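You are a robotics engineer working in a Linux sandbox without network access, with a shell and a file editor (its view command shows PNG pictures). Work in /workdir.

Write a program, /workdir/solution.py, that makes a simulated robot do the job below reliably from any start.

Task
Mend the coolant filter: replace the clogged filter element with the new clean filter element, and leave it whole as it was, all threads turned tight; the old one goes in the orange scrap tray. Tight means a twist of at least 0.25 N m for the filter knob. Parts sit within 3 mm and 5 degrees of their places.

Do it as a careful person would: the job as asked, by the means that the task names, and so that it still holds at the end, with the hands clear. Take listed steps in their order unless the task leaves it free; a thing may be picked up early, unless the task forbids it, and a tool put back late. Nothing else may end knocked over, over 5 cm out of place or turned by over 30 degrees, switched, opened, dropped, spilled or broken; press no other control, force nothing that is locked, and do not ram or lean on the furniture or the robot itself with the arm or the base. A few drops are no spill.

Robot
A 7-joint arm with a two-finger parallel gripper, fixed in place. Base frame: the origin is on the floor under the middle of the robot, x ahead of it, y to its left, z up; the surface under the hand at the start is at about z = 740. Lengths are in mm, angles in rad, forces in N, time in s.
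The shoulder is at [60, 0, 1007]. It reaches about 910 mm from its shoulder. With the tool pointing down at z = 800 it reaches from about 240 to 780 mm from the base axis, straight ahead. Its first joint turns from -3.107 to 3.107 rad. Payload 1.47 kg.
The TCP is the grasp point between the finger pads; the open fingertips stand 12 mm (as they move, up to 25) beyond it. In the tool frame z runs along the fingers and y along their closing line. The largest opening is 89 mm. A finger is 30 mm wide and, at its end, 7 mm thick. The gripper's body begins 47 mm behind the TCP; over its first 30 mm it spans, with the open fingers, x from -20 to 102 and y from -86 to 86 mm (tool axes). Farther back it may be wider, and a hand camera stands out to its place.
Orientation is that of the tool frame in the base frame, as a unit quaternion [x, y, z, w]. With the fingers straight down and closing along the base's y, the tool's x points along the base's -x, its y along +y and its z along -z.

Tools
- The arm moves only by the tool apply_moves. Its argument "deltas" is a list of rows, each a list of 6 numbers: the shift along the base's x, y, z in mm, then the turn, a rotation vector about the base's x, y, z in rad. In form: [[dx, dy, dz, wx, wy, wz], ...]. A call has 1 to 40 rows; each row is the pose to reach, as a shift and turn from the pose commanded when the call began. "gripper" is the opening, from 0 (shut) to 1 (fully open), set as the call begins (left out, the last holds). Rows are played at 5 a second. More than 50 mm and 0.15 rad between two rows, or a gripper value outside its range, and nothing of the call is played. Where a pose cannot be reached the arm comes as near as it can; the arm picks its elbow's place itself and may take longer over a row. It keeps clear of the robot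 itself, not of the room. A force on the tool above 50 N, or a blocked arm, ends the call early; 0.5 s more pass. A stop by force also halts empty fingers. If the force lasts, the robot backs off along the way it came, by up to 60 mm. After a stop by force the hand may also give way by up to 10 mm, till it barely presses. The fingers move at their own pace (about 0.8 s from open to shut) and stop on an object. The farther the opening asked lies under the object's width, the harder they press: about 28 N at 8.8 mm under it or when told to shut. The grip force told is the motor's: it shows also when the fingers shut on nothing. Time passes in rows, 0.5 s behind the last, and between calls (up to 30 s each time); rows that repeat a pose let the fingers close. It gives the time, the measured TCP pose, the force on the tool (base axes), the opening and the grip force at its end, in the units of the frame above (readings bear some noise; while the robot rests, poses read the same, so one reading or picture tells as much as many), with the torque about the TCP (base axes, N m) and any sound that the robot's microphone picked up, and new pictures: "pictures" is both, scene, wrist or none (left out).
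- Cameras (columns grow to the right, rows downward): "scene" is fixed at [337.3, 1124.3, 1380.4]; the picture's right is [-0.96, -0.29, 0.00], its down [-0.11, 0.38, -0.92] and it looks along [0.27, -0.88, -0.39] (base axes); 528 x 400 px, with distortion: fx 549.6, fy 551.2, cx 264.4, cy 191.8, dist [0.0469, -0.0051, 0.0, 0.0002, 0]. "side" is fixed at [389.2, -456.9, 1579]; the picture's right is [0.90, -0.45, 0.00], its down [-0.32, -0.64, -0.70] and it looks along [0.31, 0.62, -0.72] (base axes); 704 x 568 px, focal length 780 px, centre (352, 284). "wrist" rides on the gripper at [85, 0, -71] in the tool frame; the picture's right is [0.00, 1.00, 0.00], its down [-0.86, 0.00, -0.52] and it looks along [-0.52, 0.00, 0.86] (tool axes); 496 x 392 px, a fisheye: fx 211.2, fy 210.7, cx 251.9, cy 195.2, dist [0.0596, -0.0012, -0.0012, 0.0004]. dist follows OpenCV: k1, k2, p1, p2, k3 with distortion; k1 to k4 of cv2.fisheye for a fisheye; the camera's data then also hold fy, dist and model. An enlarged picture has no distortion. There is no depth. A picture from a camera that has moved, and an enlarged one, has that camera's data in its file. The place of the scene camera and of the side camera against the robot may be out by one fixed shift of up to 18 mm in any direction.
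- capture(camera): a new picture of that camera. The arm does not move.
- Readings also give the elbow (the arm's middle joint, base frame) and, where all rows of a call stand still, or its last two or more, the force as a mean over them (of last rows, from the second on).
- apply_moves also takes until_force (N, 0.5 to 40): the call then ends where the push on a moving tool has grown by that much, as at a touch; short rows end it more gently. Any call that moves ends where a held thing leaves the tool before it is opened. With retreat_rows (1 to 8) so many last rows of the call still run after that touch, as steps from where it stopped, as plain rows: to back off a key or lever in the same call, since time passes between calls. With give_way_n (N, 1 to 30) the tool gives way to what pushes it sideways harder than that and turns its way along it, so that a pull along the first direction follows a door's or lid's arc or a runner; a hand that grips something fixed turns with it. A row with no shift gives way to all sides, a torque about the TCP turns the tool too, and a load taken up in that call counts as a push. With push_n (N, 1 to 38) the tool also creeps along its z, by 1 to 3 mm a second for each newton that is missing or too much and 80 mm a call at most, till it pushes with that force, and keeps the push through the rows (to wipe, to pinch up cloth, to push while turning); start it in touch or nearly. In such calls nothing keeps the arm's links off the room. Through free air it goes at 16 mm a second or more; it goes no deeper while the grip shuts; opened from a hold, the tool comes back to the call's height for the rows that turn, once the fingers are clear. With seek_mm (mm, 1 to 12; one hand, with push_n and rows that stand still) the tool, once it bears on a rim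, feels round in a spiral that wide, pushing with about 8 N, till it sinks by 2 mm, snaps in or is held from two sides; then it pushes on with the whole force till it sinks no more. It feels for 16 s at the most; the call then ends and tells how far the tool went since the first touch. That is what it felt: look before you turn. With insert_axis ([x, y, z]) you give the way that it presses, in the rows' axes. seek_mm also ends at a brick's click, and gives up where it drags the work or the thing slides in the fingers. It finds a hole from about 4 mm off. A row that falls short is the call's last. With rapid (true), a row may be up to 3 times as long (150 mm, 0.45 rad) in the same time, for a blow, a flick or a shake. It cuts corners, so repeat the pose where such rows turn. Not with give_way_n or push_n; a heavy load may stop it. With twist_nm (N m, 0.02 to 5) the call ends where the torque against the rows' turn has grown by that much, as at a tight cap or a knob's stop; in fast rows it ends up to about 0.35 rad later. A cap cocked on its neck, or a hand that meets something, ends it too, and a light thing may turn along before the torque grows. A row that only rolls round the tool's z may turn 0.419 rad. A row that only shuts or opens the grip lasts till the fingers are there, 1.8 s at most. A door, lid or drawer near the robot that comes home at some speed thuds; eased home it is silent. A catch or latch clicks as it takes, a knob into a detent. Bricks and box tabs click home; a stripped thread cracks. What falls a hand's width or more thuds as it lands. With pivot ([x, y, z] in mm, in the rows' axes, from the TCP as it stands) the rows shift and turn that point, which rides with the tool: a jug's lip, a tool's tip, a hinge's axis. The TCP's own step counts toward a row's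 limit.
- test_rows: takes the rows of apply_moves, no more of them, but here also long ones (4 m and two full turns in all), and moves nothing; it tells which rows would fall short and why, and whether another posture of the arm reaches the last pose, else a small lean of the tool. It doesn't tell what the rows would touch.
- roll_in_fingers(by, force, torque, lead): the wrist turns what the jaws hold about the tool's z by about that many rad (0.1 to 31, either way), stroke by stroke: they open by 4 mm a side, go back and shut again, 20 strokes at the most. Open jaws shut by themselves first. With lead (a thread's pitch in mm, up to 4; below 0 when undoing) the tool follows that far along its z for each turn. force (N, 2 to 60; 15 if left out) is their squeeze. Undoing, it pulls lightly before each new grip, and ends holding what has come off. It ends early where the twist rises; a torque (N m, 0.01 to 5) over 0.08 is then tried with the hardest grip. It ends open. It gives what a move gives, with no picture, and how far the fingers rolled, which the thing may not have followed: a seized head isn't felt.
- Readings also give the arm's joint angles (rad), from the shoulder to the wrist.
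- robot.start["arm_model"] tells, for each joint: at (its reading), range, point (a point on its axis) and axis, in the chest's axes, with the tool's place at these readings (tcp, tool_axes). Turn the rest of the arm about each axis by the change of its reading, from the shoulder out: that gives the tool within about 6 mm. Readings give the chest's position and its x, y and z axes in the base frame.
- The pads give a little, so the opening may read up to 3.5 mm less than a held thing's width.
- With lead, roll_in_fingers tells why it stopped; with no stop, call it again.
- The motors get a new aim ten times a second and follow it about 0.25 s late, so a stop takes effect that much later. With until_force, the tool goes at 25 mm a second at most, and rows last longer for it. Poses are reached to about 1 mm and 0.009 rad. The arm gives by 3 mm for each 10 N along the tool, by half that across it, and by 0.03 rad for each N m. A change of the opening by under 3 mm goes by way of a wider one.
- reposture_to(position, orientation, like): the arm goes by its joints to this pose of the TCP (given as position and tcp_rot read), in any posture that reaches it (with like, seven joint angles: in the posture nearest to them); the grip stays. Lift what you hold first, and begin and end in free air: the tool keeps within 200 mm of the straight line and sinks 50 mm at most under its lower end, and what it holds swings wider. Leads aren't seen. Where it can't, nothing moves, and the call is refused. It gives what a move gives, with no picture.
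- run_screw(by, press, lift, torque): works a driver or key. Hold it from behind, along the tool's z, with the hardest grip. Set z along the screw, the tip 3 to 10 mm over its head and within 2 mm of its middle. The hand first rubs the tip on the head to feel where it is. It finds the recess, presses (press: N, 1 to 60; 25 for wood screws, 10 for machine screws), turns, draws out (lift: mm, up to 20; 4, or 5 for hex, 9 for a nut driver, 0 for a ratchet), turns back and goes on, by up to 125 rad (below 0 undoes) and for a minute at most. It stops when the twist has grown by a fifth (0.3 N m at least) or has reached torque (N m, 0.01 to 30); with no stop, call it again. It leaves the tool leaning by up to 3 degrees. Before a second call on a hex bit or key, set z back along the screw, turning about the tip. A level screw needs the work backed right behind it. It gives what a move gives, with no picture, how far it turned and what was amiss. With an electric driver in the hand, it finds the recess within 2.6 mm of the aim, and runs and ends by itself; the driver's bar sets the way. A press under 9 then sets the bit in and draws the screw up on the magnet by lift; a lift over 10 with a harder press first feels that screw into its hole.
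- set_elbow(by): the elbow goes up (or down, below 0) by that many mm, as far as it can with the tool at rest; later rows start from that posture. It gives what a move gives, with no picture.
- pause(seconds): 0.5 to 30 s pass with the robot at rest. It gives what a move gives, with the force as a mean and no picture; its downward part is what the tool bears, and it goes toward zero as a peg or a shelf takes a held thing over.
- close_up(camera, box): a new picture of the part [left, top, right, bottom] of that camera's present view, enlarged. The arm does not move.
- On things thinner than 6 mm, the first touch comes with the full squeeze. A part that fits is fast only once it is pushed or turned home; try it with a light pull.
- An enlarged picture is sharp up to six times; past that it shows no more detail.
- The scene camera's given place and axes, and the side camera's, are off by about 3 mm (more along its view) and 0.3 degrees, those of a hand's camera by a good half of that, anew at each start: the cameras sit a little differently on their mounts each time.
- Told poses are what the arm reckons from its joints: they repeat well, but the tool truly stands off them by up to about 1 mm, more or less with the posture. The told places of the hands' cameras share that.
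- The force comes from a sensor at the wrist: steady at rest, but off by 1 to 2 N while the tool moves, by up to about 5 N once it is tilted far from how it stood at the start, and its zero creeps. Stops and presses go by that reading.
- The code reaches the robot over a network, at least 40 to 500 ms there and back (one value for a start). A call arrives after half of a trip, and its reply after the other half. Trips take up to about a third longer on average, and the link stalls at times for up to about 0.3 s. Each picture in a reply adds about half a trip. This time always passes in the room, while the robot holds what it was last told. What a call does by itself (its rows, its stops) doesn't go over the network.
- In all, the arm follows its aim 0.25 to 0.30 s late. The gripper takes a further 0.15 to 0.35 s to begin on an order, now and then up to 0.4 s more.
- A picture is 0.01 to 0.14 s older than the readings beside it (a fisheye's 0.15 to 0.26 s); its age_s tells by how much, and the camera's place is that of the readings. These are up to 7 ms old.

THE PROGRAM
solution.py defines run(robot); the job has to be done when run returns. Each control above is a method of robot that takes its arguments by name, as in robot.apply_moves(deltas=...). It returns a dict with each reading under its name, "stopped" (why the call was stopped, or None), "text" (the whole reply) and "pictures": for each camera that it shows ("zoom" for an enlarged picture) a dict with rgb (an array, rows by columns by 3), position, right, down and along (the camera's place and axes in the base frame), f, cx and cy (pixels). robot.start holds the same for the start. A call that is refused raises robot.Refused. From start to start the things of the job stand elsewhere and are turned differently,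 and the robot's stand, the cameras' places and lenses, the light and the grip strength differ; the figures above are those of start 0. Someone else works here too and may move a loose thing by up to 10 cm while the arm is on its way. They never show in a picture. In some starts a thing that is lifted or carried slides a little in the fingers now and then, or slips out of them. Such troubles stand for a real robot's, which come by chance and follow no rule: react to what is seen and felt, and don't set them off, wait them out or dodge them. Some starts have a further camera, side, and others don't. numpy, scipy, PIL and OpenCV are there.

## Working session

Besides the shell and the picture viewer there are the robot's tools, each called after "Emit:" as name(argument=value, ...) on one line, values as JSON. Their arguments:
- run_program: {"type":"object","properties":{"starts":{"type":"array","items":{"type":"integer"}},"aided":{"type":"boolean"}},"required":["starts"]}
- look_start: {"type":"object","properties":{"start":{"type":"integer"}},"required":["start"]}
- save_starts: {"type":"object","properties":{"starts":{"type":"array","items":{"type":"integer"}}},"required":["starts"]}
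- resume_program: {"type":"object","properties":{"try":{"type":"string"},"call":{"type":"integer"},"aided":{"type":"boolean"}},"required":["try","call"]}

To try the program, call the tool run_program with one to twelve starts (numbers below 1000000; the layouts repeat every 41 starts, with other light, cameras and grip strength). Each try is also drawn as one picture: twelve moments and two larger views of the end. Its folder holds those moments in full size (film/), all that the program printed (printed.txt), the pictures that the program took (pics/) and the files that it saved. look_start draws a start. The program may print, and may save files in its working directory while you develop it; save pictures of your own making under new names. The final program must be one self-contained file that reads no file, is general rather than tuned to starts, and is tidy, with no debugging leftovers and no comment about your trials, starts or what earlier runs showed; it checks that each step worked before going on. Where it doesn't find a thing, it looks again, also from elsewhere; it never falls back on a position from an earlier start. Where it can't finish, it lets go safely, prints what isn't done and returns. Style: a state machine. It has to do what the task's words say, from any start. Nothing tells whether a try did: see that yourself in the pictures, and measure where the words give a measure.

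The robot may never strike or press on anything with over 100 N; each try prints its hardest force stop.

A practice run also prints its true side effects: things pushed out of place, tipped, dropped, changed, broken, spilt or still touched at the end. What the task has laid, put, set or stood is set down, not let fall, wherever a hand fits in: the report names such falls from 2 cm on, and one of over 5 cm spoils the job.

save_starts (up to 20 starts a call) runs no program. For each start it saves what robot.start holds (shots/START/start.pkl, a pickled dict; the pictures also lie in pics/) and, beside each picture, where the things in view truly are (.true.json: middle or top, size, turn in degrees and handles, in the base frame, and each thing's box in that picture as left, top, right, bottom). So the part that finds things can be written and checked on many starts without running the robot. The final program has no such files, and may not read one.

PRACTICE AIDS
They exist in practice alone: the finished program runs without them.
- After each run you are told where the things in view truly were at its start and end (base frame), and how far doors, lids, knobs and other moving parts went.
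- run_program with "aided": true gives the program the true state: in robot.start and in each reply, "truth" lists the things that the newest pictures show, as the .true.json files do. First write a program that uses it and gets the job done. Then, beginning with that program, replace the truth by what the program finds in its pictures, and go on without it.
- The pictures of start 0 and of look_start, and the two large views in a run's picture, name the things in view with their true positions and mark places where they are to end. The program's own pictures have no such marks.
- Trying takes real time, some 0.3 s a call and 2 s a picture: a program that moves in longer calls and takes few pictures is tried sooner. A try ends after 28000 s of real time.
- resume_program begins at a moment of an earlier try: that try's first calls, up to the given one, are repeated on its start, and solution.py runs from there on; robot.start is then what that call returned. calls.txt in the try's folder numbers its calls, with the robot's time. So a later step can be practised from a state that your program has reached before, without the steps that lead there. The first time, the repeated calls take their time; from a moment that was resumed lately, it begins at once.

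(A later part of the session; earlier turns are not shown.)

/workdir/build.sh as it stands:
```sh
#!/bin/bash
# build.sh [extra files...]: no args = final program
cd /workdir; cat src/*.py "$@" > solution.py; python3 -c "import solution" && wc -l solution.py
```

```bash
cd /workdir && cat src/f_job.py; cat dev.py; cat h_drop.py
```

```text
# ------------------------------------------------------------- state machine

class State(Enum):
    SURVEY = "find the filter, the clean element and the tray"
    MEASURE = "measure where the stud is"
    REMOVE_KNOB = "unscrew the knob and set it aside"
    REMOVE_BOWL = "lift off the bowl"
    SCRAP_ELEMENT = "put the clogged element in the scrap tray"
    FIT_ELEMENT = "fit the clean element"
    FIT_BOWL = "put the bowl back"
    START_KNOB = "start the knob on its thread"
    SCREW_KNOB = "screw the knob down"
    TRY_KNOB = "make sure that the knob is tight"
    INSPECT = "look the work over"
    RECOVER = "get clear after a setback"
    GIVE_UP = "set down what is held"
    LET_GO = "let go and draw the hand back"
    DONE = "done"


STEPS = list(State)[:list(State).index(State.RECOVER)]
TRIES_PER_STEP = 8


class Job:
    """Each state is a method that checks its own result and returns the next state."""

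    def __init__(self, robot):
        self.whole = Part("filter", BOWL_UNDER_KNOB, looks_blue)
        self.knob = Part("knob", KNOB, looks_black, SEAT_Z + BOWL.height, grip_depth=-3.0)
        self.bowl = Part("bowl", BOWL, looks_blue)
        self.clogged = Part("clogged element", ELEMENT, looks_brown)
        self.clean = Part("clean element", ELEMENT, looks_white)
        self.bench = Bench([self.knob, self.bowl, self.clogged, self.clean])
        self.arm = Arm(robot)
        self.camera = HandCamera(robot, self.arm)
        self.hand = Hand(self.arm, self.camera, self.bench)
        self.step = State.SURVEY    # where the job goes on after a setback
        self.setbacks = Counter()
        self.knob_twist = None      # as measured on the finished filter

    def run(self):
        state = State.SURVEY
        while state is not State.DONE:
            if state in STEPS:
                self.step = state
            try:
                state = getattr(self, state.name.lower())()
            except Exception as trouble:
                print(f"Could not {state.value}: {trouble}")
                state = self.after_trouble(state, trouble)

    def after_trouble(self, state, trouble):
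        if state is State.LET_GO:
            return State.DONE
        if state is State.GIVE_UP:
            return State.LET_GO
        self.setbacks[self.step] += 1
        if isinstance(trouble, Impossible) or self.setbacks[self.step] >= TRIES_PER_STEP:
            return State.GIVE_UP
        return State.RECOVER

    def go_back(self, step, reason):
        self.step = step
        raise Setback(reason)

    # ---- taking the filter apart

    def survey(self):
        for eye in LOOKOUTS:
            view = self.hand.look_out(eye)
            if self.bench.margin is None:
                self.bench.outline(view)
            if self.whole.pose is None and self.hand.spot(self.whole, view):
                stud = at_height(self.whole.pose.p, BENCH_Z)
                self.bench.head = Pose(stud, turn(port_heading(view, stud) * Z))
            if self.clean.pose is None:
                self.hand.spot(self.clean, view)
            if None not in (self.whole.pose, self.clean.pose, self.bench.tray):
                return State.MEASURE
        raise Impossible("one of them is nowhere to be seen")

    def measure(self):
        """Look at the bowl from all round: that tells both its axis and how the camera sits on the hand."""
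        top = self.knob.seat
        equations, sightings = [], []
        for roll in (2.4, 0.8, -0.8, -2.4, USUAL_ROLL):
            self.hand.travel(self.hand.over_stud(top + 70, roll), FULL_OPENING)
            if not self.hand.look_at(self.whole):
                self.go_back(State.SURVEY, "the filter is not where it seemed to be")
            equations.append(np.c_[X, Y, -self.arm.pose.R])
            sightings.append(self.whole.pose.apply(Z * BOWL.height / 2) - top * Z)
        solution = np.linalg.lstsq(np.vstack(equations), np.concatenate(sightings), rcond=None)[0]
        self.bench.head = Pose(at_height(solution, BENCH_Z), self.bench.head.R)
        self.camera.mount_error += solution[2:]
        for part in (self.knob, self.bowl, self.clogged):
            part.pose = part.resting(self.bench.head.p, part.seat)
        return State.REMOVE_KNOB

    def remove_knob(self):
        self.unscrew_knob()
        self.clear_away(self.knob)
        return State.REMOVE_BOWL

    def remove_bowl(self):
        self.clear_away(self.bowl)
        return State.SCRAP_ELEMENT

    def scrap_element(self):
        hand, part = self.hand, self.clogged
        if hand.held is None:
            hand.take(part, hand.locate(part, any_way_up=True))
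        hand.set_in_tray()
        if not self.bench.in_tray(part):
            raise Setback("the clogged element is not in the tray")
        return State.FIT_ELEMENT if self.knob_twist is None else State.INSPECT

    # ---- putting it together

    def fit_element(self):
        self.fit(self.clean, [STUD_TIP_Z, STUD_TIP_Z - 30, SEAT_Z])
        return State.FIT_BOWL

    def fit_bowl(self):
        self.fit(self.bowl, [SEAT_Z + ELEMENT.height, SEAT_Z + 13, SEAT_Z + 6, SEAT_Z])
        return State.START_KNOB

    def start_knob(self):
        """Set the knob on the stud, give it most of a turn under a light push, and try it with a pull."""
        hand = self.hand
        self.unscrew_knob()
        self.hold_squarely(self.knob)
        hand.thread_on([STUD_TIP_Z - 2], roll=-2.5)
        self.arm.play([self.arm.pose] * 3, push_n=5)
        for _ in range(2):
            if not self.arm.play(hand.turned(2.5, 20), push_n=5, twist_nm=0.2):
                raise Setback("the knob binds on the stud")
        if not hand.tug():
            raise Setback("the knob's thread has not caught")
        hand.release()
        return State.SCREW_KNOB

    def screw_knob(self):
        stopped = False
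        for _ in range(8):
            self.hand.locate(self.knob)
            if stopped and self.bench.seated(self.knob):
                return State.TRY_KNOB
            if stopped or not self.bench.on_stud(self.knob):
                break
            stopped = bool(self.spin_knob(31, TIGHTENING_TORQUE)) or self.bench.seated(self.knob)
        self.go_back(State.START_KNOB, "the knob does not run down to the bowl")

    def try_knob(self):
        """Turn on in small steps, and read the twist that the knob bears at rest."""
        hand, arm = self.hand, self.arm
        hand.locate(self.knob)
        self.straddle_knob()
        unloaded = arm.reading["moment"][2]
        hand.close_on(self.knob)
        twists = [0.0]
        while len(twists) < 32 and twists[-1] < TIGHTENING_TORQUE:
            arm.play(hand.turned(0.025, 1) * 3)
            twists.append(arm.reading["moment"][2] - unloaded)
        hand.release()
        if max(twists) < TIGHT_TORQUE or not self.bench.seated(self.knob):
            self.go_back(State.SCREW_KNOB, "the knob still turns")
        self.knob_twist = max(twists)
        return State.INSPECT

    def inspect(self):
        self.hand.find(self.clogged)
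        if not self.bench.in_tray(self.clogged):
            self.go_back(State.SCRAP_ELEMENT, "the clogged element is no longer in the tray")
        print(f"Done: the element is changed, the old one is in the tray, the knob bears {self.knob_twist:.2f} N m.")
        return State.DONE

    # ---- when a step fails

    def recover(self):
        self.arm.play([self.arm.pose] * 3)
        self.hand.check_load()
        if self.hand.held is None:
            self.hand.withdraw()
        else:
            self.hand.lift()
        return self.step

    def give_up(self):
        print("Not done: " + "; ".join(step.value for step in STEPS[STEPS.index(self.step):]))
        if self.hand.held is not None:
            self.hand.set_aside(self.arm.pose.p)
        return State.LET_GO

    def let_go(self):
        if self.hand.held is not None:
            self.hand.let_go()
        self.hand.withdraw()
        return State.DONE

    # ---- shared by several states

    def straddle_knob(self):
        """Bring the open fingers round the knob, with the tool on the stud's axis."""
        z = self.knob.pose.p[2] + KNOB.height / 2 - self.knob.grip_depth
        self.hand.move(self.hand.over_stud(z + 30))
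        if self.hand.feel(self.hand.over_stud(z), 25, 6):
            raise Setback("the fingers do not get round the knob")

    def spin_knob(self, by, torque):
        """Run the knob along its thread for a while; gives the reason if it stopped early."""
        self.straddle_knob()
        grip = self.arm.pose.inverse() @ self.knob.pose
        reason = self.arm.roll(by, torque)
        self.knob.pose = self.arm.pose @ grip
        return reason

    def unscrew_knob(self):
        """If the knob is on the stud, turn it off and lift it."""
        hand, knob = self.hand, self.knob
        for _ in range(8):
            if hand.held is None and (knob.pose is None or self.bench.on_stud(knob)):
                hand.locate(knob)
            if not self.bench.on_stud(knob):
                return
            if "come off" in self.spin_knob(-31, LOOSENING_TORQUE):
                hand.close_on(knob)
                hand.lift()
        raise Setback("the knob does not come off")

    def clear_away(self, part):
        """See to it that a part is on the bench, well away from the filter."""
        hand = self.hand
        for _ in range(3):
            if hand.held is None:
                if part.pose is None:
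                    hand.find(part)
                if level_distance(part.pose.p, self.bench.head.p) > 75:
                    return
                hand.take(part, hand.locate(part))
            hand.set_aside(self.bench.head.p)
        raise Setback(f"the {part.name} is still at the filter")

    def hold_squarely(self, part):
        """Take a part, and set it down for a new grip until it hangs straight in the fingers."""
        hand = self.hand
        for _ in range(6):
            if hand.held is None:
                hand.take(part, hand.locate(part))
            if hand.holds_squarely():
                return
            hand.set_aside(540 * unit(at_height(self.arm.pose.p, 0)))
        raise Setback(f"cannot get a straight grip on the {part.name}")

    def fit(self, part, narrows):
        hand = self.hand
        if hand.held is None and (part.pose is None or self.bench.on_stud(part)):
            hand.locate(part)
            if self.bench.seated(part):
                return
        self.hold_squarely(part)
        hand.thread_on(narrows)
        hand.release()
        if not self.bench.seated(part):
            raise Setback(f"the {part.name} is not on its seat")


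def run(robot):
    Job(robot).run()


# ===== development log (not part of the final program)
import pickle as _pk, time as _tm, traceback as _tb
np.set_printoptions(precision=2, suppress=True, linewidth=220)
_NAMES={'filter':'filter bowl','knob':'filter knob','bowl':'filter bowl','clogged element':'clogged filter element','clean element':'clean filter element'}
import builtins as _bi
def print(*a):
    t=' '.join(map(str,a))
    with open('log.txt','a') as f: f.write(t+'\n')
    if t.startswith(('Could','Done','Not','Trace','END','HOOK')): _bi.print(t[:600])
class _Spy:
    def __init__(s,r): s.r=r; s.start=r.start; s.Refused=r.Refused; s.n=0; s.truth={}; s.t=0
    def __getattr__(s,name):
        def f(**k):
            r=getattr(s.r,name)(**k); s.n+=1
            for t in r.get('truth',[]): s.truth[t['name']]=t
            if 'position' in r:
                s.t=r['time']
                o={a:(round(b,2) if isinstance(b,float) else b) for a,b in k.items() if a!='deltas'}
                known=('time','position','tcp_rot','force','mean force','moment','width','grasp_force','joint angles','elbow','joints allow','chest')
                extra=[l for l in r['text'].split('\n') if not l.startswith(known)]
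                extra=[e.replace("the force on the tool changed by as much as was asked; the commanded pose now lies on the row's line, as far along as the tool got",'TOUCH') for e in extra]
                print(f"   [{s.n}] t={r['time']} {name if name!='apply_moves' else len(k['deltas'])} {o or ''} p={r['position']} F={r['force']} M={r['moment']} w={r['width']} g={r['grasp_force']} q7={r['joint angles'][6]}",*extra)
            return r
        return f
_LOG=[]
def _install(spy):
    g=globals(); s0=search; t0=fit_tray
    def s1(view,part,guesses,offsets,*a,**k):
        c=_tm.process_time(); fit=s0(view,part,guesses,offsets,*a,**k); t=spy.truth.get(_NAMES[part.name])
        gp=view.tool.inverse()@fit.pose
        print(f"  FIT [{spy.n}] {part.name} n={len(guesses)} p={fit.pose.p} ax={fit.pose.axis} tilt={np.degrees(angle_between(fit.pose.axis,Z)):.1f} sup={fit.support:.2f} col={fit.colour:.2f} intool={gp.p} lean={np.degrees(lean_of(gp)):.1f}",
              f"err={fit.pose.p-t['centre']} ttilt={t['tilt']}" if t else '', f"{_tm.process_time()-c:.1f}s")
        _LOG.append(dict(call=spy.n,part=part.name,p=fit.pose.p,R=fit.pose.R,sup=fit.support,col=fit.colour,truth=t,view=view._id,guess=(guesses[0].p,guesses[0].R)))
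        return fit
    def t1(view,load=None):
        p=t0(view,load); t=spy.truth.get('orange scrap tray')
        print('  TRAY',p and (p.p,round(np.degrees(heading_of(p.R[:,0])))),t and (t['top'],t['yaw'])); return p
    g['search']=s1; g['fit_tray']=t1
    v0=HandCamera.view
    def v1(self,picture,tool=None):
        v=v0(self,picture,tool)
        if tool is None:
            v._id=len(_VIEWS); P=lambda x:(x.p,x.R)
            _VIEWS.append(dict(call=spy.n,pic={k:b for k,b in picture.items() if k!='rgb'},camera=P(v.camera),tool=P(v.tool),aim=P(self.arm.pose),measured=P(self.arm.measured),mount=P(self.mount),merr=self.mount_error.copy(),width=v.width,bench=self.bench_colour,truth=dict(spy.truth),sum=int(np.asarray(picture['rgb']).sum())))
        return v
    HandCamera.view=v1
    for st in State:
        if st is State.DONE: continue
        def mk(f,st):
            def w(self):
                print(f'== {st.name} t={spy.t} call={spy.n}')
                try: r=f(self)
                except (Setback,Impossible): raise
                except Exception: print(_tb.format_exc()); raise
                if st is State.MEASURE: print('  HEAD',self.bench.head.p,np.degrees(heading_of(self.bench.head.R[:,0])),'mount',self.camera.mount_error)
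                return r
            return w
        setattr(Job,st.name.lower(),mk(getattr(Job,st.name.lower()),st))
_VIEWS=[]
def _hook(job,spy): pass
def run(robot):
    spy=_Spy(robot); _install(spy)
    try:
        job=Job(spy); _hook(job,spy); job.run()
    except Exception: print(_tb.format_exc())
    finally: _pk.dump((_VIEWS,_LOG),open('log.pkl','wb'))
    print('END',job.step.name,{k.name:v for k,v in job.setbacks.items()})

def _hook(job,spy):
    rng=np.random.default_rng(int(abs(np.asarray(spy.start['pictures']['wrist']['rgb']).sum())))
    hand,arm=job.hand,job.arm; m0=hand.move
    todo={(State.REMOVE_KNOB,State.START_KNOB)[rng.integers(2)],(State.REMOVE_BOWL,State.FIT_BOWL)[rng.integers(2)],State.SCRAP_ELEMENT,State.FIT_ELEMENT}
    todo=set(rng.choice(sorted(todo,key=lambda s:s.name),2,replace=False))
    def move(target,width=None):
        if hand.held is not None and job.step in todo and level_distance(target.p,arm.pose.p)>60:
            todo.discard(job.step); P=arm.path(target,130.0); k=rng.integers(1,len(P)); w=arm.width
            arm.play(P[:k]); p=arm.pose.p; arm.play(P[k:],gripper=(w+6)/89); arm.grip(w-14); spy.pause(seconds=2)
            print('HOOK dropped',hand.held.name,'at',p)
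            hand.check_load()
        m0(target,width)
    hand.move=move
```

```bash
cd /workdir && ./build.sh && cat lg.py rep.py dv.py ed.py t7.py; ls; ls runs 2>/dev/null | tail -30; nproc
```

```text
1437 solution.py
# lg.py run from to [f]: compact log between calls (f: fits only)
import sys,re
a,b=int(sys.argv[2]),int(sys.argv[3]); c=0
for l in open(f'/workdir/runs/{sys.argv[1]}/log.txt'):
    m=re.search(r'^(?:   |  FIT )\[(\d+)\]',l)
    if m: c=int(m.group(1))
    if a<=c<=b and not (len(sys.argv)>4 and l.startswith('   [')):
        l=re.sub(r' t=[\d.]+| M=\[.*?\]| g=[\d.]+| [\d.]+s$|np.float64|; the commanded.*|\'| element','',l.rstrip())
        l=re.sub(r'(p|intool|err)=\[(.*?)\]',lambda m:m.group(1)+'='+','.join('%.0f'%float(x) for x in m.group(2).replace(',',' ').split()),l)
        print(re.sub(r' +',' ',l).replace('until_force','uf').replace('gripper','g').replace('stopped in row','')[:200])
# rep.py run-number : short report of a batch
import sys,glob,re,pickle,numpy as np,os
for d in sorted(glob.glob('/workdir/runs/%03d_*'%int(sys.argv[1]))):
    L=open(d+'/log.txt').read().split('\n'); print('#####',d.split('/')[-1])
    last=''
    for l in L:
        m=re.match(r'   \[(\d+)\]',l)
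        if m: last=m.group(1)
        if l.startswith(('Could','Done','Not','Trace','  HEAD','HOOK')): print('  ',last,l[:170])
        elif m and ('sound' in l or ('stopped' in l and 'TOUCH' not in l and 'roll_in' not in l)): print('  ',last,l[l.index('q7='):][:170])
    if not os.path.exists(d+'/log.pkl'): continue
    v,fits=pickle.load(open(d+'/log.pkl','rb')); o={}
    for f in fits:
        if f['truth'] and np.linalg.norm(f['p']-f['truth']['centre'])<6: o.setdefault(f['part'],[]).append((f['sup'],f['col'],f['call']))
    print('    min',{k[:5]:'%.2f@%d %.2f@%d'%(min(x)[0],min(x)[2],min(x,key=lambda a:a[1])[1],min(x,key=lambda a:a[1])[2]) for k,x in o.items()})
    bad=[(f['call'],f['part'],round(f['sup'],2),round(f['col'],2),round(np.linalg.norm(f['p']-f['truth']['centre']))) for f in fits if f['truth'] and np.linalg.norm(f['p']-f['truth']['centre'])>=6 and f['sup']>.45 and f['col']>.1]
    if bad: print('    off',str(bad).replace('np.float64',''))
import json,glob,numpy as np,cv2
from PIL import Image
src=''.join(open(f).read() for f in sorted(glob.glob('/workdir/src/[a-c]_*.py')))
exec(src)
def campose(d): return Pose(d['position'],Rotation.from_matrix(np.array([d['right'],d['down'],d['along']]).T).as_matrix())
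MOUNT=Pose([85.2,0.2,-70.1],Rotation.from_matrix(np.array([[0,1,0],[-0.8553,0,-0.5181],[-0.5181,0,0.8553]]).T).as_matrix())
def load(png,width=89,corr=None):
    d=json.load(open(png[:-4]+'.json')); d['rgb']=np.array(Image.open(png).convert('RGB'))
    c=campose(d); tool=c@MOUNT.inverse()
    return View(d,c if corr is None else c@corr,tool,width,np.array([165,135,100.]))
def draw(view,items,S=2):
    im=cv2.resize((255*(view.rgb/255)**0.7).astype(np.uint8),None,fx=S,fy=S,interpolation=cv2.INTER_CUBIC)
    for shape,pose in items:
        _,px,_=view.lines(shape,pose)
        for u in px: cv2.circle(im,tuple(np.rint(((u+0.5)*S-0.5)*16).astype(int)),22,(0,255,0),-1,cv2.LINE_AA,4)
    return im
def sheet(ims,out,cols):
    h=max(i.shape[0] for i in ims);w=max(i.shape[1] for i in ims)
    M=np.zeros((h*((len(ims)+cols-1)//cols),w*cols,3),np.uint8)
    for k,i in enumerate(ims): M[k//cols*h:k//cols*h+i.shape[0],k%cols*w:k%cols*w+i.shape[1]]=i
    Image.fromarray(M).save(out)
knob=Part('knob',KNOB,looks_black,858,-3); bowl=Part('bowl',BOWL,looks_blue); whole=Part('filter',BOWL_UNDER_KNOB,looks_blue); new=Part('clean element',ELEMENT,looks_white); old=Part('clogged element',ELEMENT,looks_brown)
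PARTS={p.name:p for p in (knob,bowl,whole,new,old)}
np.set_printoptions(precision=2,suppress=True,linewidth=200)
def crop(view,items,size=500):
    im=draw(view,items,3); px=np.concatenate([view.project(p.apply(s.vertices)) for s,p in items])*3
    c=(px.min(0)+px.max(0))/2; h=int((px.max(0)-px.min(0)).max()*1.15)
    return cv2.resize(cv2.getRectSubPix(im,(h,h),tuple(c)),(size,size),interpolation=cv2.INTER_AREA)


import pickle,os
class Run:
    def __init__(s,n):
        s.dir=sorted(glob.glob('/workdir/runs/'+(n if isinstance(n,str) else '%03d_*'%n)))[0]; s.views,s.fits=pickle.load(open(s.dir+'/log.pkl','rb')); s._p=None
    def view(s,i):
        if s._p is None:
            s._p={int(np.array(Image.open(f).convert('RGB')).sum()):f for f in glob.glob(s.dir+'/pics/*.png')}
        d=s.views[i]; pic=dict(d['pic']); pic['rgb']=np.array(Image.open(s._p[d['sum']]).convert('RGB'))
        b=next(v['bench'] for v in s.views if v['bench'] is not None)
        v=View(pic,Pose(*d['camera']),Pose(*d['tool']),d['width'],b); v.d=d; v.file=s._p[d['sum']]; return v
    def at(s,call): return s.view(next(i for i,d in enumerate(s.views) if d['call']==call))
import os; os.chdir('/workdir')
A,B,C,D,E,F=('src/'+n+'.py' for n in ('a_head','b_shape','c_vision','d_arm','e_hand','f_job'))
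def sub(path, old, new):
    s=open(path).read()
    assert s.count(old)==1, (path, s.count(old), old)
    open(path,'w').write(s.replace(old,new))
def between(path, a, b, new):
    s=open(path).read(); assert s.count(a)==1,(a,s.count(a)); i=s.index(a); j=s.index(b,i+1) if b else len(s)
    open(path,'w').write(s[:i]+new+s[j:])
import sys; from dv import *
name=sys.argv[1]; ims=[]; N=int(sys.argv[2])
for d in sorted(glob.glob('runs/013*')):
    r=Run(d[5:]); seen=set()
    for f in r.fits:
        t=f['truth']
        if name in f['part'] and t and t['tilt']>20 and np.linalg.norm(f['p']-t['centre'])<40:
            x=r.views[f['view']]; dist=np.linalg.norm(f['p']-x['camera'][0]); key=(dist>300,round(t['tilt']/30))
            if key in seen or len(seen)>=N: continue
            seen.add(key); v=r.view(f['view']); g=max((g for g in r.fits if g['view']==f['view']),key=lambda g:g['sup'])
            im=crop(v,[(PARTS[f['part']].shape,Pose(g['p'],g['R']))],400); cv2.putText(im,f"{d[9:]}@{f['call']} t{t['tilt']} f{np.degrees(angle_between(g['R'][:,2],Z)):.0f} {g['sup']:.2f}",(4,16),0,0.55,(255,255,0),1); ims.append(im)
sheet(ims[:12],'v/a.png',4)
build.sh
dev.py
dv.py
ed.py
h_drop.py
h_look.py
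lg.py
lib0.py
mont.py
pics
rep.py
runs
shots
show.py
solution.py
src
start0
summ.py
t1.py
t2.py
t3.py
t4.py
t5.py
t6.py
t7.py
v
wides.py
011_start3
011_start5
011_start6
011_start7
011_start8
011_start9
012_start126
012_start14
012_start15
012_start17
012_start18
012_start19
012_start44
012_start45
012_start53
012_start57
012_start85
012_start92
013_start14
013_start15
013_start17
013_start18
013_start19
013_start3
013_start41
013_start42
013_start43
013_start46
013_start47
013_start48
2
```

Emit:
run_program(starts=[49,50,51,52,53,54,55,56,57,58,59,60])

```text
start 49: the program ran to its end; ended at 639 s after 207 calls; force stops 0; side effects: none; picture: runs/014_start49/film.png
truly, at the start (base frame, mm): clean filter element middle [644.0, -111.0, 775.0], turned 95.0 degrees; filter bowl middle [730.0, -20.0, 817.0], turned -90.0 degrees; filter knob middle [729.0, -20.0, 873.0], turned -90.0 degrees; orange scrap tray top [607.0, 224.0, 744.0], turned -85.0 degrees
truly, at the end (base frame, mm): clean filter element middle [730.0, -19.0, 811.0], turned 110.0 degrees; filter bowl middle [730.0, -19.0, 817.0], turned -98.0 degrees; filter knob middle [729.0, -20.0, 873.0], turned -105.0 degrees; clogged filter element middle [608.0, 224.0, 779.0], turned -58.0 degrees; orange scrap tray top [607.0, 224.0, 744.0], turned -85.0 degrees
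Could not screw the knob down: the arm fell short of a pose
Done: the element is changed, the old one is in the tray, the knob bears 0.43 N m.

start 50: the program ran to its end; ended at 611 s after 205 calls; force stops 0; side effects: none; picture: runs/014_start50/film.png
truly, at the start (base frame, mm): clean filter element middle [704.0, -123.0, 775.0], turned -150.0 degrees; filter bowl middle [680.0, 130.0, 817.0], turned -90.0 degrees; filter knob middle [679.0, 130.0, 873.0], turned -90.0 degrees; orange scrap tray top [564.0, 311.0, 744.0], turned -118.0 degrees
truly, at the end (base frame, mm): clean filter element middle [680.0, 131.0, 811.0], turned -120.0 degrees; filter bowl middle [680.0, 130.0, 817.0], turned -80.0 degrees; filter knob middle [680.0, 129.0, 873.0], turned -21.0 degrees; clogged filter element middle [564.0, 312.0, 779.0], turned -72.0 degrees; orange scrap tray top [564.0, 311.0, 744.0], turned -118.0 degrees
Done: the element is changed, the old one is in the tray, the knob bears 0.48 N m.

start 51: the program ran to its end; ended at 711 s after 210 calls; force stops 0; side effects: none; picture: runs/014_start51/film.png
truly, at the start (base frame, mm): clean filter element middle [583.0, -34.0, 775.0], turned -152.0 degrees; filter bowl middle [630.0, 130.0, 817.0], turned -90.0 degrees; filter knob middle [629.0, 130.0, 873.0], turned -90.0 degrees; orange scrap tray top [487.0, 233.0, 744.0], turned -125.0 degrees; scrap tray middle [487.0, 233.0, 757.0], turned -125.0 degrees
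truly, at the end (base frame, mm): clean filter element middle [630.0, 131.0, 811.0], turned -124.0 degrees; filter bowl middle [630.0, 131.0, 817.0], turned -93.0 degrees; filter knob middle [630.0, 129.0, 873.0], turned 20.0 degrees; clogged filter element middle [492.0, 232.0, 779.0], turned -73.0 degrees; orange scrap tray top [487.0, 233.0, 744.0], turned -125.0 degrees; scrap tray middle [487.0, 233.0, 757.0], turned -125.0 degrees
Done: the element is changed, the old one is in the tray, the knob bears 0.51 N m.

start 52: the program ran to its end; ended at 707 s after 214 calls; force stops 0; side effects: none; picture: runs/014_start52/film.png
truly, at the start (base frame, mm): clean filter element middle [644.0, -45.0, 775.0], turned -89.0 degrees; filter bowl middle [630.0, 130.0, 817.0], turned -90.0 degrees; filter knob middle [629.0, 130.0, 873.0], turned -90.0 degrees; orange scrap tray top [515.0, 335.0, 744.0], turned -115.0 degrees
truly, at the end (base frame, mm): clean filter element middle [631.0, 130.0, 811.0], turned -74.0 degrees; filter bowl middle [631.0, 130.0, 817.0], turned -94.0 degrees; filter knob middle [630.0, 129.0, 873.0], turned -15.0 degrees; clogged filter element middle [516.0, 329.0, 779.0], turned -74.0 degrees; orange scrap tray top [515.0, 335.0, 744.0], turned -115.0 degrees
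Done: the element is changed, the old one is in the tray, the knob bears 0.42 N m.

start 53: the program ran to its end; ended at 634 s after 204 calls; force stops 0; side effects: none; picture: runs/014_start53/film.png
truly, at the start (base frame, mm): clean filter element middle [607.0, 30.0, 775.0], turned -4.0 degrees; filter bowl middle [730.0, 30.0, 817.0], turned -90.0 degrees; filter knob middle [729.0, 30.0, 873.0], turned -90.0 degrees; orange scrap tray top [626.0, 197.0, 744.0], turned -122.0 degrees; scrap tray middle [626.0, 197.0, 757.0], turned -122.0 degrees
truly, at the end (base frame, mm): clean filter element middle [730.0, 31.0, 811.0], turned -11.0 degrees; filter bowl middle [731.0, 30.0, 817.0], turned -79.0 degrees; filter knob middle [729.0, 29.0, 873.0], turned -32.0 degrees; clogged filter element middle [628.0, 197.0, 779.0], turned -82.0 degrees; orange scrap tray top [626.0, 197.0, 744.0], turned -122.0 degrees
Done: the element is changed, the old one is in the tray, the knob bears 0.58 N m.

start 54: the program ran to its end; ended at 716 s after 209 calls; force stops 0; side effects: none; picture: runs/014_start54/film.png
truly, at the start (base frame, mm): clean filter element middle [439.0, -93.0, 775.0], turned 28.0 degrees; filter bowl middle [630.0, 80.0, 817.0], turned -90.0 degrees; filter knob middle [629.0, 80.0, 873.0], turned -90.0 degrees; orange scrap tray top [562.0, 290.0, 744.0], turned -55.0 degrees
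truly, at the end (base frame, mm): clean filter element middle [631.0, 80.0, 811.0], turned 43.0 degrees; filter bowl middle [630.0, 81.0, 817.0], turned -96.0 degrees; filter knob middle [630.0, 79.0, 873.0], turned 17.0 degrees; clogged filter element middle [561.0, 289.0, 779.0], turned -68.0 degrees; orange scrap tray top [563.0, 290.0, 744.0], turned -55.0 degrees
Done: the element is changed, the old one is in the tray, the knob bears 0.46 N m.

start 55: the program ran to its end; ended at 625 s after 208 calls; force stops 0; side effects: none; picture: runs/014_start55/film.png
truly, at the start (base frame, mm): clean filter element middle [646.0, -67.0, 775.0], turned -127.0 degrees; filter bowl middle [680.0, 80.0, 817.0], turned -90.0 degrees; filter knob middle [679.0, 80.0, 873.0], turned -90.0 degrees; orange scrap tray top [621.0, 339.0, 744.0], turned -95.0 degrees
truly, at the end (base frame, mm): clean filter element middle [681.0, 80.0, 811.0], turned -120.0 degrees; filter bowl middle [680.0, 80.0, 817.0], turned -100.0 degrees; filter knob middle [679.0, 79.0, 873.0], turned -26.0 degrees; clogged filter element middle [620.0, 341.0, 779.0], turned -67.0 degrees; orange scrap tray top [621.0, 339.0, 744.0], turned -95.0 degrees
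Done: the element is changed, the old one is in the tray, the knob bears 0.58 N m.

start 56: the program ran to its end; ended at 728 s after 212 calls; force stops 0; side effects: none; picture: runs/014_start56/film.png
truly, at the start (base frame, mm): clean filter element middle [566.0, -49.0, 775.0], turned 84.0 degrees; filter bowl middle [630.0, 130.0, 817.0], turned -90.0 degrees; filter knob middle [629.0, 130.0, 873.0], turned -90.0 degrees; orange scrap tray top [456.0, 244.0, 744.0], turned -102.0 degrees; scrap tray middle [456.0, 244.0, 757.0], turned -102.0 degrees
truly, at the end (base frame, mm): clean filter element middle [630.0, 130.0, 811.0], turned 96.0 degrees; filter bowl middle [629.0, 130.0, 817.0], turned -92.0 degrees; filter knob middle [630.0, 129.0, 873.0], turned 18.0 degrees; clogged filter element middle [457.0, 244.0, 779.0], turned -73.0 degrees; orange scrap tray top [456.0, 244.0, 744.0], turned -102.0 degrees; scrap tray middle [456.0, 244.0, 757.0], turned -102.0 degrees
Done: the element is changed, the old one is in the tray, the knob bears 0.47 N m.

start 57: the program ran to its end; ended at 705 s after 225 calls; force stops 0; side effects: none; picture: runs/014_start57/film.png
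truly, at the start (base frame, mm): clean filter element middle [814.0, -49.0, 775.0], turned -139.0 degrees; filter bowl middle [680.0, -20.0, 817.0], turned -90.0 degrees; filter knob middle [679.0, -20.0, 873.0], turned -90.0 degrees; orange scrap tray top [556.0, 201.0, 744.0], turned -128.0 degrees; scrap tray middle [556.0, 201.0, 757.0], turned -128.0 degrees
truly, at the end (base frame, mm): clean filter element middle [681.0, -20.0, 811.0], turned -176.0 degrees; filter bowl middle [681.0, -20.0, 817.0], turned -81.0 degrees; filter knob middle [679.0, -21.0, 873.0], turned -33.0 degrees; clogged filter element middle [560.0, 201.0, 779.0], turned -58.0 degrees; orange scrap tray top [556.0, 201.0, 744.0], turned -128.0 degrees; scrap tray middle [556.0, 201.0, 757.0], turned -128.0 degrees
Done: the element is changed, the old one is in the tray, the knob bears 0.44 N m.

start 58: the program ran to its end; ended at 642 s after 245 calls; force stops 0; side effects: none; picture: runs/014_start58/film.png
truly, at the start (base frame, mm): clean filter element middle [557.0, 164.0, 775.0], turned 71.0 degrees; filter bowl middle [680.0, 80.0, 817.0], turned -90.0 degrees; filter knob middle [679.0, 80.0, 873.0], turned -90.0 degrees; orange scrap tray top [666.0, 289.0, 744.0], turned -91.0 degrees
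truly, at the end (base frame, mm): clean filter element middle [680.0, 80.0, 811.0], turned 53.0 degrees; filter bowl middle [499.0, -61.0, 768.0], turned -130.0 degrees; filter knob middle [541.0, 40.0, 755.0], turned 93.0 degrees; clogged filter element middle [667.0, 289.0, 779.0], turned -67.0 degrees; orange scrap tray top [666.0, 289.0, 744.0], turned -91.0 degrees; filter leaflet middle [845.0, 102.0, 873.0], turned -90.0 degrees; scrap tray middle [666.0, 289.0, 757.0], turned -91.0 degrees
Could not put the bowl back: a move was stopped: stopped in row 10: the held thing left the tool; the commanded pose is now the measured one
Could not get clear after a setback: the bowl slipped out of the fingers
Could not put the bowl back: the bowl is not between the fingers
Could not put the bowl back: the bowl is not between the fingers
Could not put the bowl back: the bowl is not between the fingers
Could not put the bowl back: the bowl is not between the fingers
Could not put the bowl back: the bowl is not between the fingers
Could not put the bowl back: the bowl is not between the fingers
Not done: put the bowl back; start the knob on its thread; screw the knob down; make sure that the knob is tight; look the work over

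start 59: the program ran to its end; ended at 3599 s after 677 calls; force stops 0; side effects: none; picture: runs/014_start59/film.png
truly, at the start (base frame, mm): clean filter element middle [485.0, -239.0, 775.0], turned 54.0 degrees; filter bowl middle [630.0, -20.0, 817.0], turned -90.0 degrees; filter knob middle [629.0, -20.0, 873.0], turned -90.0 degrees; orange scrap tray top [498.0, 225.0, 744.0], turned -107.0 degrees
truly, at the end (base frame, mm): clean filter element middle [631.0, -20.0, 811.0], turned 80.0 degrees; filter bowl middle [630.0, -19.0, 817.0], turned -81.0 degrees; filter knob middle [631.0, -20.0, 873.0], turned 85.0 degrees; clogged filter element middle [496.0, 229.0, 779.0], turned -55.0 degrees; orange scrap tray top [498.0, 225.0, 744.0], turned -107.0 degrees; filter leaflet middle [881.0, -139.0, 873.0], turned -80.0 degrees; scrap tray middle [498.0, 225.0, 757.0], turned -107.0 degrees
Could not make sure that the knob is tight: the knob still turns
Could not screw the knob down: the knob does not run down to the bowl
Could not screw the knob down: the knob does not run down to the bowl
Could not screw the knob down: the knob does not run down to the bowl
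Could not screw the knob down: the knob does not run down to the bowl
Could not screw the knob down: the knob does not run down to the bowl
Could not make sure that the knob is tight: the knob still turns
Could not screw the knob down: the knob does not run down to the bowl
Could not screw the knob down: the knob does not run down to the bowl
Could not screw the knob down: the knob does not run down to the bowl
Not done: start the knob on its thread; screw the knob down; make sure that the knob is tight; look the work over

start 60: the program ran to its end; ended at 634 s after 203 calls; force stops 0; side effects: none; picture: runs/014_start60/film.png
truly, at the start (base frame, mm): clean filter element middle [680.0, -100.0, 775.0], turned 162.0 degrees; filter bowl middle [730.0, 80.0, 817.0], turned -90.0 degrees; filter knob middle [729.0, 80.0, 873.0], turned -90.0 degrees; orange scrap tray top [612.0, 258.0, 744.0], turned -69.0 degrees
truly, at the end (base frame, mm): clean filter element middle [729.0, 81.0, 811.0], turned 177.0 degrees; filter bowl middle [730.0, 81.0, 817.0], turned -92.0 degrees; filter knob middle [729.0, 79.0, 873.0], turned -27.0 degrees; clogged filter element middle [615.0, 265.0, 779.0], turned -67.0 degrees; orange scrap tray top [612.0, 258.0, 744.0], turned -69.0 degrees
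Done: the element is changed, the old one is in the tray, the knob bears 0.52 N m.
```

```bash
cd /workdir && cp solution.py fallback_014.py && ./build.sh dev.py; python3 rep.py 13 | cut -c1-200 | head -150
```

```text
1506 solution.py
##### 013_start14
   14   HEAD [680.26  79.74 740.  ] 89.53846875295402 mount [ 0.44  1.3  -2.26]
   42 HOOK dropped knob at [545.22  80.33 920.85]
   42 Could not unscrew the knob and set it aside: the knob slipped out of the fingers
   90 Could not unscrew the knob and set it aside: the knob is out of reach
   90 Not done: unscrew the knob and set it aside; lift off the bowl; put the clogged element in the scrap tray; fit the clean element; put the bowl back; start the knob on its
    min {'filte': '0.86@13 0.78@9', 'clean': '0.89@5 0.99@5', 'knob': '0.84@17 0.74@38'}
    off [(48, 'knob', (0.51), (0.77), 142), (49, 'knob', (0.58), (0.7), 165), (49, 'knob', (0.58), (0.7), 164), (50, 'knob', (0.52), (0.58), 201), (51, 'knob', (0.5), (0.63), 183), (51, 'knob', (0.55)
##### 013_start15
   14   HEAD [629.78 130.37 740.  ] 89.41662904776182 mount [-0.36 -0.    0.76]
   109 HOOK dropped clean element at [621.61 108.87 940.04]
   109 Could not fit the clean element: the clean element slipped out of the fingers
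   238 Could not fit the clean element: cannot get a straight grip on the clean element
   354 Could not fit the clean element: cannot get a straight grip on the clean element
   470 Could not fit the clean element: cannot get a straight grip on the clean element
   610 Could not fit the clean element: cannot get a straight grip on the clean element
   697 HOOK dropped knob at [495.25  67.09 920.56]
   697 Could not start the knob on its thread: the knob slipped out of the fingers
   755 Could not start the knob on its thread: the knob is not where it seemed to be
   813 Could not start the knob on its thread: the knob is not where it seemed to be
   874 Could not start the knob on its thread: the knob is not where it seemed to be
   928 Could not start the knob on its thread: the knob is not where it seemed to be
   982 Could not start the knob on its thread: the knob is not where it seemed to be
   1037 Could not start the knob on its thread: the knob is not where it seemed to be
   1095 Could not start the knob on its thread: the knob is not where it seemed to be
   1095 Not done: start the knob on its thread; screw the knob down; make sure that the knob is tight; look the work over
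    min {'filte': '0.84@9 0.91@7', 'clean': '0.49@579 0.57@654', 'knob': '0.74@26 0.75@45', 'bowl': '0.79@679 0.83@58', 'clogg': '0.80@76 0.59@94'}
    off [(505, 'clean element', (0.64), (0.97), 10), (505, 'clean element', (0.67), (0.98), 11), (529, 'clean element', (0.54), (0.4), 11), (529, 'clean element', (0.57), (0.4), 23), (549, 'clean elem
##### 013_start17
   14   HEAD [679.89  80.44 740.  ] -89.75994866305871 mount [ 1.    0.47 -3.76]
   60 HOOK dropped bowl at [671.35  11.6  952.33]
   60 Could not lift off the bowl: the bowl slipped out of the fingers
   212 HOOK dropped knob at [601.85  68.97 920.59]
   212 Could not start the knob on its thread: the knob slipped out of the fingers
   269 Could not start the knob on its thread: the knob is not where it seemed to be
   326 Could not start the knob on its thread: the knob is not where it seemed to be
   387 Could not start the knob on its thread: the knob is not where it seemed to be
   448 Could not start the knob on its thread: the knob is not where it seemed to be
   499 Could not start the knob on its thread: the knob is not where it seemed to be
   560 Could not start the knob on its thread: the knob is not where it seemed to be
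   621 Could not start the knob on its thread: the knob is not where it seemed to be
   621 Not done: start the knob on its thread; screw the knob down; make sure that the knob is tight; look the work over
    min {'filte': '0.81@9 0.88@9', 'clean': '0.78@98 0.57@132', 'knob': '0.72@45 0.61@35', 'bowl': '0.78@194 0.81@194', 'clogg': '0.79@69 0.60@87'}
    off [(218, 'knob', (0.62), (0.88), 411), (218, 'knob', (0.59), (0.87), 412), (220, 'knob', (0.52), (0.72), 438), (220, 'knob', (0.57), (0.62), 443), (221, 'knob', (0.54), (0.58), 491), (222, 'knob
##### 013_start18
   14   HEAD [629.71 -19.77 740.  ] 89.79355171614145 mount [ 0.38 -1.75 -0.93]
   111 HOOK dropped clean element at [ 550.52 -140.28  939.7 ]
   111 Could not fit the clean element: the clean element slipped out of the fingers
   228 HOOK dropped knob at [499.19 -20.25 920.58]
   228 Could not start the knob on its thread: the knob slipped out of the fingers
   369 Done: the element is changed, the old one is in the tray, the knob bears 0.44 N m.
    min {'filte': '0.78@4 0.80@9', 'clean': '0.71@120 0.56@184', 'knob': '0.29@266 0.59@321', 'bowl': '0.81@61 0.81@61', 'clogg': '0.83@78 0.33@371'}
    off [(117, 'clean element', (0.71), (1.0), 6), (235, 'knob', (0.47), (0.84), 143), (236, 'knob', (0.5), (0.73), 180), (237, 'knob', (0.52), (0.81), 267), (237, 'knob', (0.48), (0.8), 278), (246, '
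##### 013_start19
   14   HEAD [730.2   80.31 740.  ] -89.15437368458224 mount [-1.36 -0.26 -0.18]
   39 HOOK dropped knob at [606.58  80.05 921.03]
   39 Could not unscrew the knob and set it aside: the knob slipped out of the fingers
   63 Could not unscrew the knob and set it aside: the knob is not between the fingers
   114 q7=-1.487 stopped in row 1: the held thing left the tool; the commanded pose is now the measured one
   114 Could not put the clogged element in the scrap tray: a move was stopped: stopped in row 1: the held thing left the tool; the commanded pose is now the measured one
   115 Could not get clear after a setback: the clogged element slipped out of the fingers
   178 q7=-1.59 stopped in row 8: the held thing left the tool; the commanded pose is now the measured one
   178 Could not put the bowl back: a move was stopped: stopped in row 8: the held thing left the tool; the commanded pose is now the measured one
   179 Could not get clear after a setback: the bowl slipped out of the fingers
   201 HOOK dropped bowl at [670.82  40.77 952.04]
   201 Could not put the bowl back: the bowl slipped out of the fingers
   240 q7=-1.593 stopped in row 8: the held thing left the tool; the commanded pose is now the measured one
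   240 Could not put the bowl back: a move was stopped: stopped in row 8: the held thing left the tool; the commanded pose is now the measured one
   241 Could not get clear after a setback: the bowl slipped out of the fingers
   331 Done: the element is changed, the old one is in the tray, the knob bears 0.44 N m.
    min {'filte': '0.84@9 0.83@9', 'clean': '0.77@149 0.62@165', 'knob': '0.74@23 0.63@286', 'bowl': '0.78@270 0.82@270', 'clogg': '0.81@124 0.48@333'}
    off [(45, 'knob', (0.5), (0.7), 122), (45, 'knob', (0.47), (0.71), 116), (46, 'knob', (0.66), (0.58), 158), (49, 'knob', (0.47), (0.76), 157), (53, 'knob', (0.46), (0.71), 120), (53, 'knob', (0.49
##### 013_start3
   14   HEAD [628.96  30.66 740.  ] -88.550789654164 mount [-1.7   0.53 -1.76]
   39 HOOK dropped knob at [609.23  31.85 920.67]
   39 Could not unscrew the knob and set it aside: the knob slipped out of the fingers
   98 Could not unscrew the knob and set it aside: the knob is not where it seemed to be
   153 Could not unscrew the knob and set it aside: the knob is not where it seemed to be
   207 Could not unscrew the knob and set it aside: the knob is not where it seemed to be
   264 Could not unscrew the knob and set it aside: the knob is not where it seemed to be
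   320 Could not unscrew the knob and set it aside: the knob is not where it seemed to be
   379 Could not unscrew the knob and set it aside: the knob is not where it seemed to be
   437 Could not unscrew the knob and set it aside: the knob is not where it seemed to be
   437 Not done: unscrew the knob and set it aside; lift off the bowl; put the clogged element in the scrap tray; fit the clean element; put the bowl back; start the knob on its
    min {'filte': '0.80@7 0.91@7', 'clean': '0.89@5 0.98@5', 'knob': '0.34@262 0.69@286'}
    off [(45, 'knob', (0.52), (0.7), 184), (46, 'knob', (0.48), (0.71), 111), (47, 'knob', (0.6), (0.7), 155), (47, 'knob', (0.57), (0.7), 155), (48, 'knob', (0.57), (0.7), 216), (48, 'knob', (0.64), 
##### 013_start41
   14   HEAD [730.05  30.05 740.  ] 89.34808798282634 mount [ 0.83 -0.9  -2.24]
   103 HOOK dropped clean element at [708.01  26.38 940.1 ]
   103 Could not fit the clean element: the clean element slipped out of the fingers
   127 HOOK dropped bowl at [644.72  66.02 952.41]
   127 Could not put the bowl back: the bowl slipped out of the fingers
   188 Could not put the bowl back: the bowl does not go down over the stud
   233 Could not put the bowl back: the bowl does not go down over the stud
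   278 Could not put the bowl back: the bowl does not go down over the stud
   327 Could not put the bowl back: the bowl does not go down over the stud
   374 Could not put the bowl back: the bowl does not go down over the stud
   419 Could not put the bowl back: the bowl does not go down over the stud
   464 Could not put the bowl back: the bowl does not go down over the stud
   464 Not done: put the bowl back; start the knob on its thread; screw the knob down; make sure that the knob is tight; look the work over
    min {'filte': '0.79@13 0.77@9', 'clean': '0.84@112 0.70@109', 'knob': '0.78@29 0.76@35', 'bowl': '0.73@440 0.67@136', 'clogg': '0.83@69 0.56@88'}
##### 013_start42
   14   HEAD [730.08 130.33 740.  ] 88.74026136047637 mount [ 0.63 -0.51 -0.15]
   59 HOOK dropped bowl at [704.15 -14.83 952.46]
   59 Could not lift off the bowl: the bowl slipped out of the fingers
   113 HOOK dropped clean element at [632.26  98.43 940.21]
   113 Could not fit the clean element: the clean element slipped out of the fingers
   161 Could not fit the clean element: the clean element is not where it seemed to be
   182 Could not fit the clean element: the clean element is not where it seemed to be
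   203 Could not fit the clean element: the clean element is not where it seemed to be
   224 Could not fit the clean element: the clean element is not where it seemed to be
   245 Could not fit the clean element: the clean element is not where it seemed to be
   262 q7=0.072 heard: thud stopped in row 9: the held thing left the tool; the commanded pose is now the measured one
   262 Could not fit the clean element: a move was stopped: stopped in row 9: the held thing left the tool; the commanded pose is now the measured one
   263 Could not get clear after a setback: the clean element slipped out of the fingers
   263 Not done: fit the clean element; put the bowl back; start the knob on its thread; screw the knob down; make sure that the knob is tight; look the work over
    min {'filte': '0.71@4 0.80@9', 'clean': '0.69@122 0.77@132', 'knob': '0.78@29 0.68@39', 'bowl': '0.77@52 0.84@49', 'clogg': '0.81@68 0.55@87'}
##### 013_start43
   14   HEAD [680.59 -20.2  740.  ] 89.73403511321997 mount [-0.06  0.58  3.48]
   205 Could not fit the clean element: cannot get a straight grip on the clean element
   247 HOOK dropped bowl at [680.97 -88.55 952.24]
   247 Could not put the bowl back: the bowl slipped out of the fingers
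   316 HOOK dropped knob at [675.07 -19.86 920.78]
   316 Could not start the knob on its thread: the knob slipped out of the fingers
   332 Could not start the knob on its thread: the knob is out of reach
   332 Not done: start the knob on its thread; screw the knob down; make sure that the knob is tight; look the work over
    min {'filte': '0.78@9 0.85@9', 'clean': '0.75@192 0.47@177', 'knob': '0.80@17 0.49@35', 'bowl': '0.75@270 0.73@270', 'clogg': '0.80@70 0.56@70'}
    off [(322, 'knob', (0.56), (0.79), 1089), (323, 'knob', (0.5), (0.63), 1090), (323, 'knob', (0.57), (0.76), 1125), (324, 'knob', (0.48), (0.87), 1108), (324, 'knob', (0.55), (0.72), 1119), (325, '
##### 013_start46
   14   HEAD [629.11  80.06 740.  ] 89.80314918584378 mount [ 0.49 -0.97 -3.06]
   88 HOOK dropped clogged element at [630.87 104.54 940.27]
   88 Could not put the clogged element in the scrap tray: the clogged element slipped out of the fingers
   157 HOOK dropped bowl at [518.4  183.31 952.  ]
   157 Could not put the bowl back: the bowl slipped out of the fingers
   326 Could not put the bowl back: cannot get a straight grip on the bowl
   432 Could not put the bowl back: the bowl is not where it seemed to be
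   592 Could not put the bowl back: cannot get a straight grip on the bowl
   741 Could not put the bowl back: cannot get a straight grip on the bowl
   863 Could not put the bowl back: cannot get a straight grip on the bowl
   985 Could not put the bowl back: cannot get a straight grip on the bowl
   1114 Could not put the bowl back: cannot get a straight grip on the bowl
   1114 Not done: put the bowl back; start the knob on its thread; screw the knob down; make sure that the knob is tight; look the work over
    min {'filte': '0.79@9 0.86@9', 'clean': '0.79@139 0.55@139', 'knob': '0.70@26 0.62@43', 'bowl': '0.41@1083 0.61@1093', 'clogg': '0.79@105 0.50@94'}
    off [(818, 'bowl', (0.46), (0.94), 6), (858, 'bowl', (0.47), (0.99), 6), (1062, 'bowl', (0.45), (0.98), 6), (1089, 'bowl', (0.77), (1.0), 7)]
##### 013_start47
   14   HEAD [629.67 131.19 740.  ] -87.62142709127905 mount [ 1.6  -1.17 -2.49]
   88 HOOK dropped clogged element at [616.05 202.34 940.42]
   88 Could not put the clogged element in the scrap tray: the clogged element slipped out of the fingers
   133 HOOK dropped clean element at [683.65 -63.73 930.32]
   133 Could not fit the clean element: the clean element slipped out of the fingers
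```

Emit:
run_program(starts=[58,59,49], aided=true)

```text
start 58: the program ran to its end; ended at 630 s after 203 calls; force stops 0; side effects: none; picture: runs/015_start58/film.png
truly, at the start (base frame, mm): clean filter element middle [557.0, 164.0, 775.0], turned 71.0 degrees; filter bowl middle [680.0, 80.0, 817.0], turned -90.0 degrees; filter knob middle [679.0, 80.0, 873.0], turned -90.0 degrees; orange scrap tray top [666.0, 289.0, 744.0], turned -91.0 degrees
truly, at the end (base frame, mm): clean filter element middle [680.0, 80.0, 811.0], turned 54.0 degrees; filter bowl middle [680.0, 80.0, 817.0], turned -88.0 degrees; filter knob middle [679.0, 79.0, 873.0], turned -27.0 degrees; clogged filter element middle [667.0, 288.0, 779.0], turned -72.0 degrees; orange scrap tray top [666.0, 289.0, 744.0], turned -91.0 degrees
Done: the element is changed, the old one is in the tray, the knob bears 0.45 N m.
END INSPECT {}

start 59: the program ran to its end; ended at 3742 s after 735 calls; force stops 0; side effects: none; picture: runs/015_start59/film.png
truly, at the start (base frame, mm): clean filter element middle [485.0, -239.0, 775.0], turned 54.0 degrees; filter bowl middle [630.0, -20.0, 817.0], turned -90.0 degrees; filter knob middle [629.0, -20.0, 873.0], turned -90.0 degrees; orange scrap tray top [498.0, 225.0, 744.0], turned -107.0 degrees
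truly, at the end (base frame, mm): clean filter element middle [631.0, -20.0, 811.0], turned 78.0 degrees; filter bowl middle [630.0, -20.0, 817.0], turned -77.0 degrees; filter knob middle [631.0, -21.0, 873.0], turned 47.0 degrees; clogged filter element middle [496.0, 229.0, 779.0], turned -53.0 degrees; orange scrap tray top [498.0, 225.0, 744.0], turned -107.0 degrees; filter leaflet middle [881.0, -139.0, 873.0], turned -80.0 degrees; scrap tray middle [498.0, 225.0, 757.0], turned -107.0 degrees
Could not put the bowl back: the bowl is not on its seat
Could not put the bowl back: the bowl is not on its seat
Could not make sure that the knob is tight: the knob still turns
Could not screw the knob down: the knob does not run down to the bowl
Could not screw the knob down: the knob does not run down to the bowl
Could not screw the knob down: the knob does not run down to the bowl
Could not make sure that the knob is tight: the knob still turns
Could not screw the knob down: the knob does not run down to the bowl
Could not screw the knob down: the knob does not run down to the bowl
Could not screw the knob down: the knob does not run down to the bowl
Could not screw the knob down: the knob does not run down to the bowl
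Could not screw the knob down: the knob does not run down to the bowl
Not done: start the knob on its thread; screw the knob down; make sure that the knob is tight; look the work over
END START_KNOB {'FIT_BOWL': 2, 'SCREW_KNOB': 2, 'START_KNOB': 8}

start 49: the program ran to its end; ended at 639 s after 204 calls; force stops 0; side effects: none; picture: runs/015_start49/film.png
truly, at the start (base frame, mm): clean filter element middle [644.0, -111.0, 775.0], turned 95.0 degrees; filter bowl middle [730.0, -20.0, 817.0], turned -90.0 degrees; filter knob middle [729.0, -20.0, 873.0], turned -90.0 degrees; orange scrap tray top [607.0, 224.0, 744.0], turned -85.0 degrees
truly, at the end (base frame, mm): clean filter element middle [731.0, -20.0, 811.0], turned 109.0 degrees; filter bowl middle [730.0, -19.0, 817.0], turned -96.0 degrees; filter knob middle [729.0, -20.0, 873.0], turned -105.0 degrees; clogged filter element middle [608.0, 224.0, 779.0], turned -58.0 degrees; orange scrap tray top [607.0, 224.0, 744.0], turned -85.0 degrees
Could not screw the knob down: the arm fell short of a pose
Done: the element is changed, the old one is in the tray, the knob bears 0.45 N m.
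END INSPECT {'SCREW_KNOB': 1}
```

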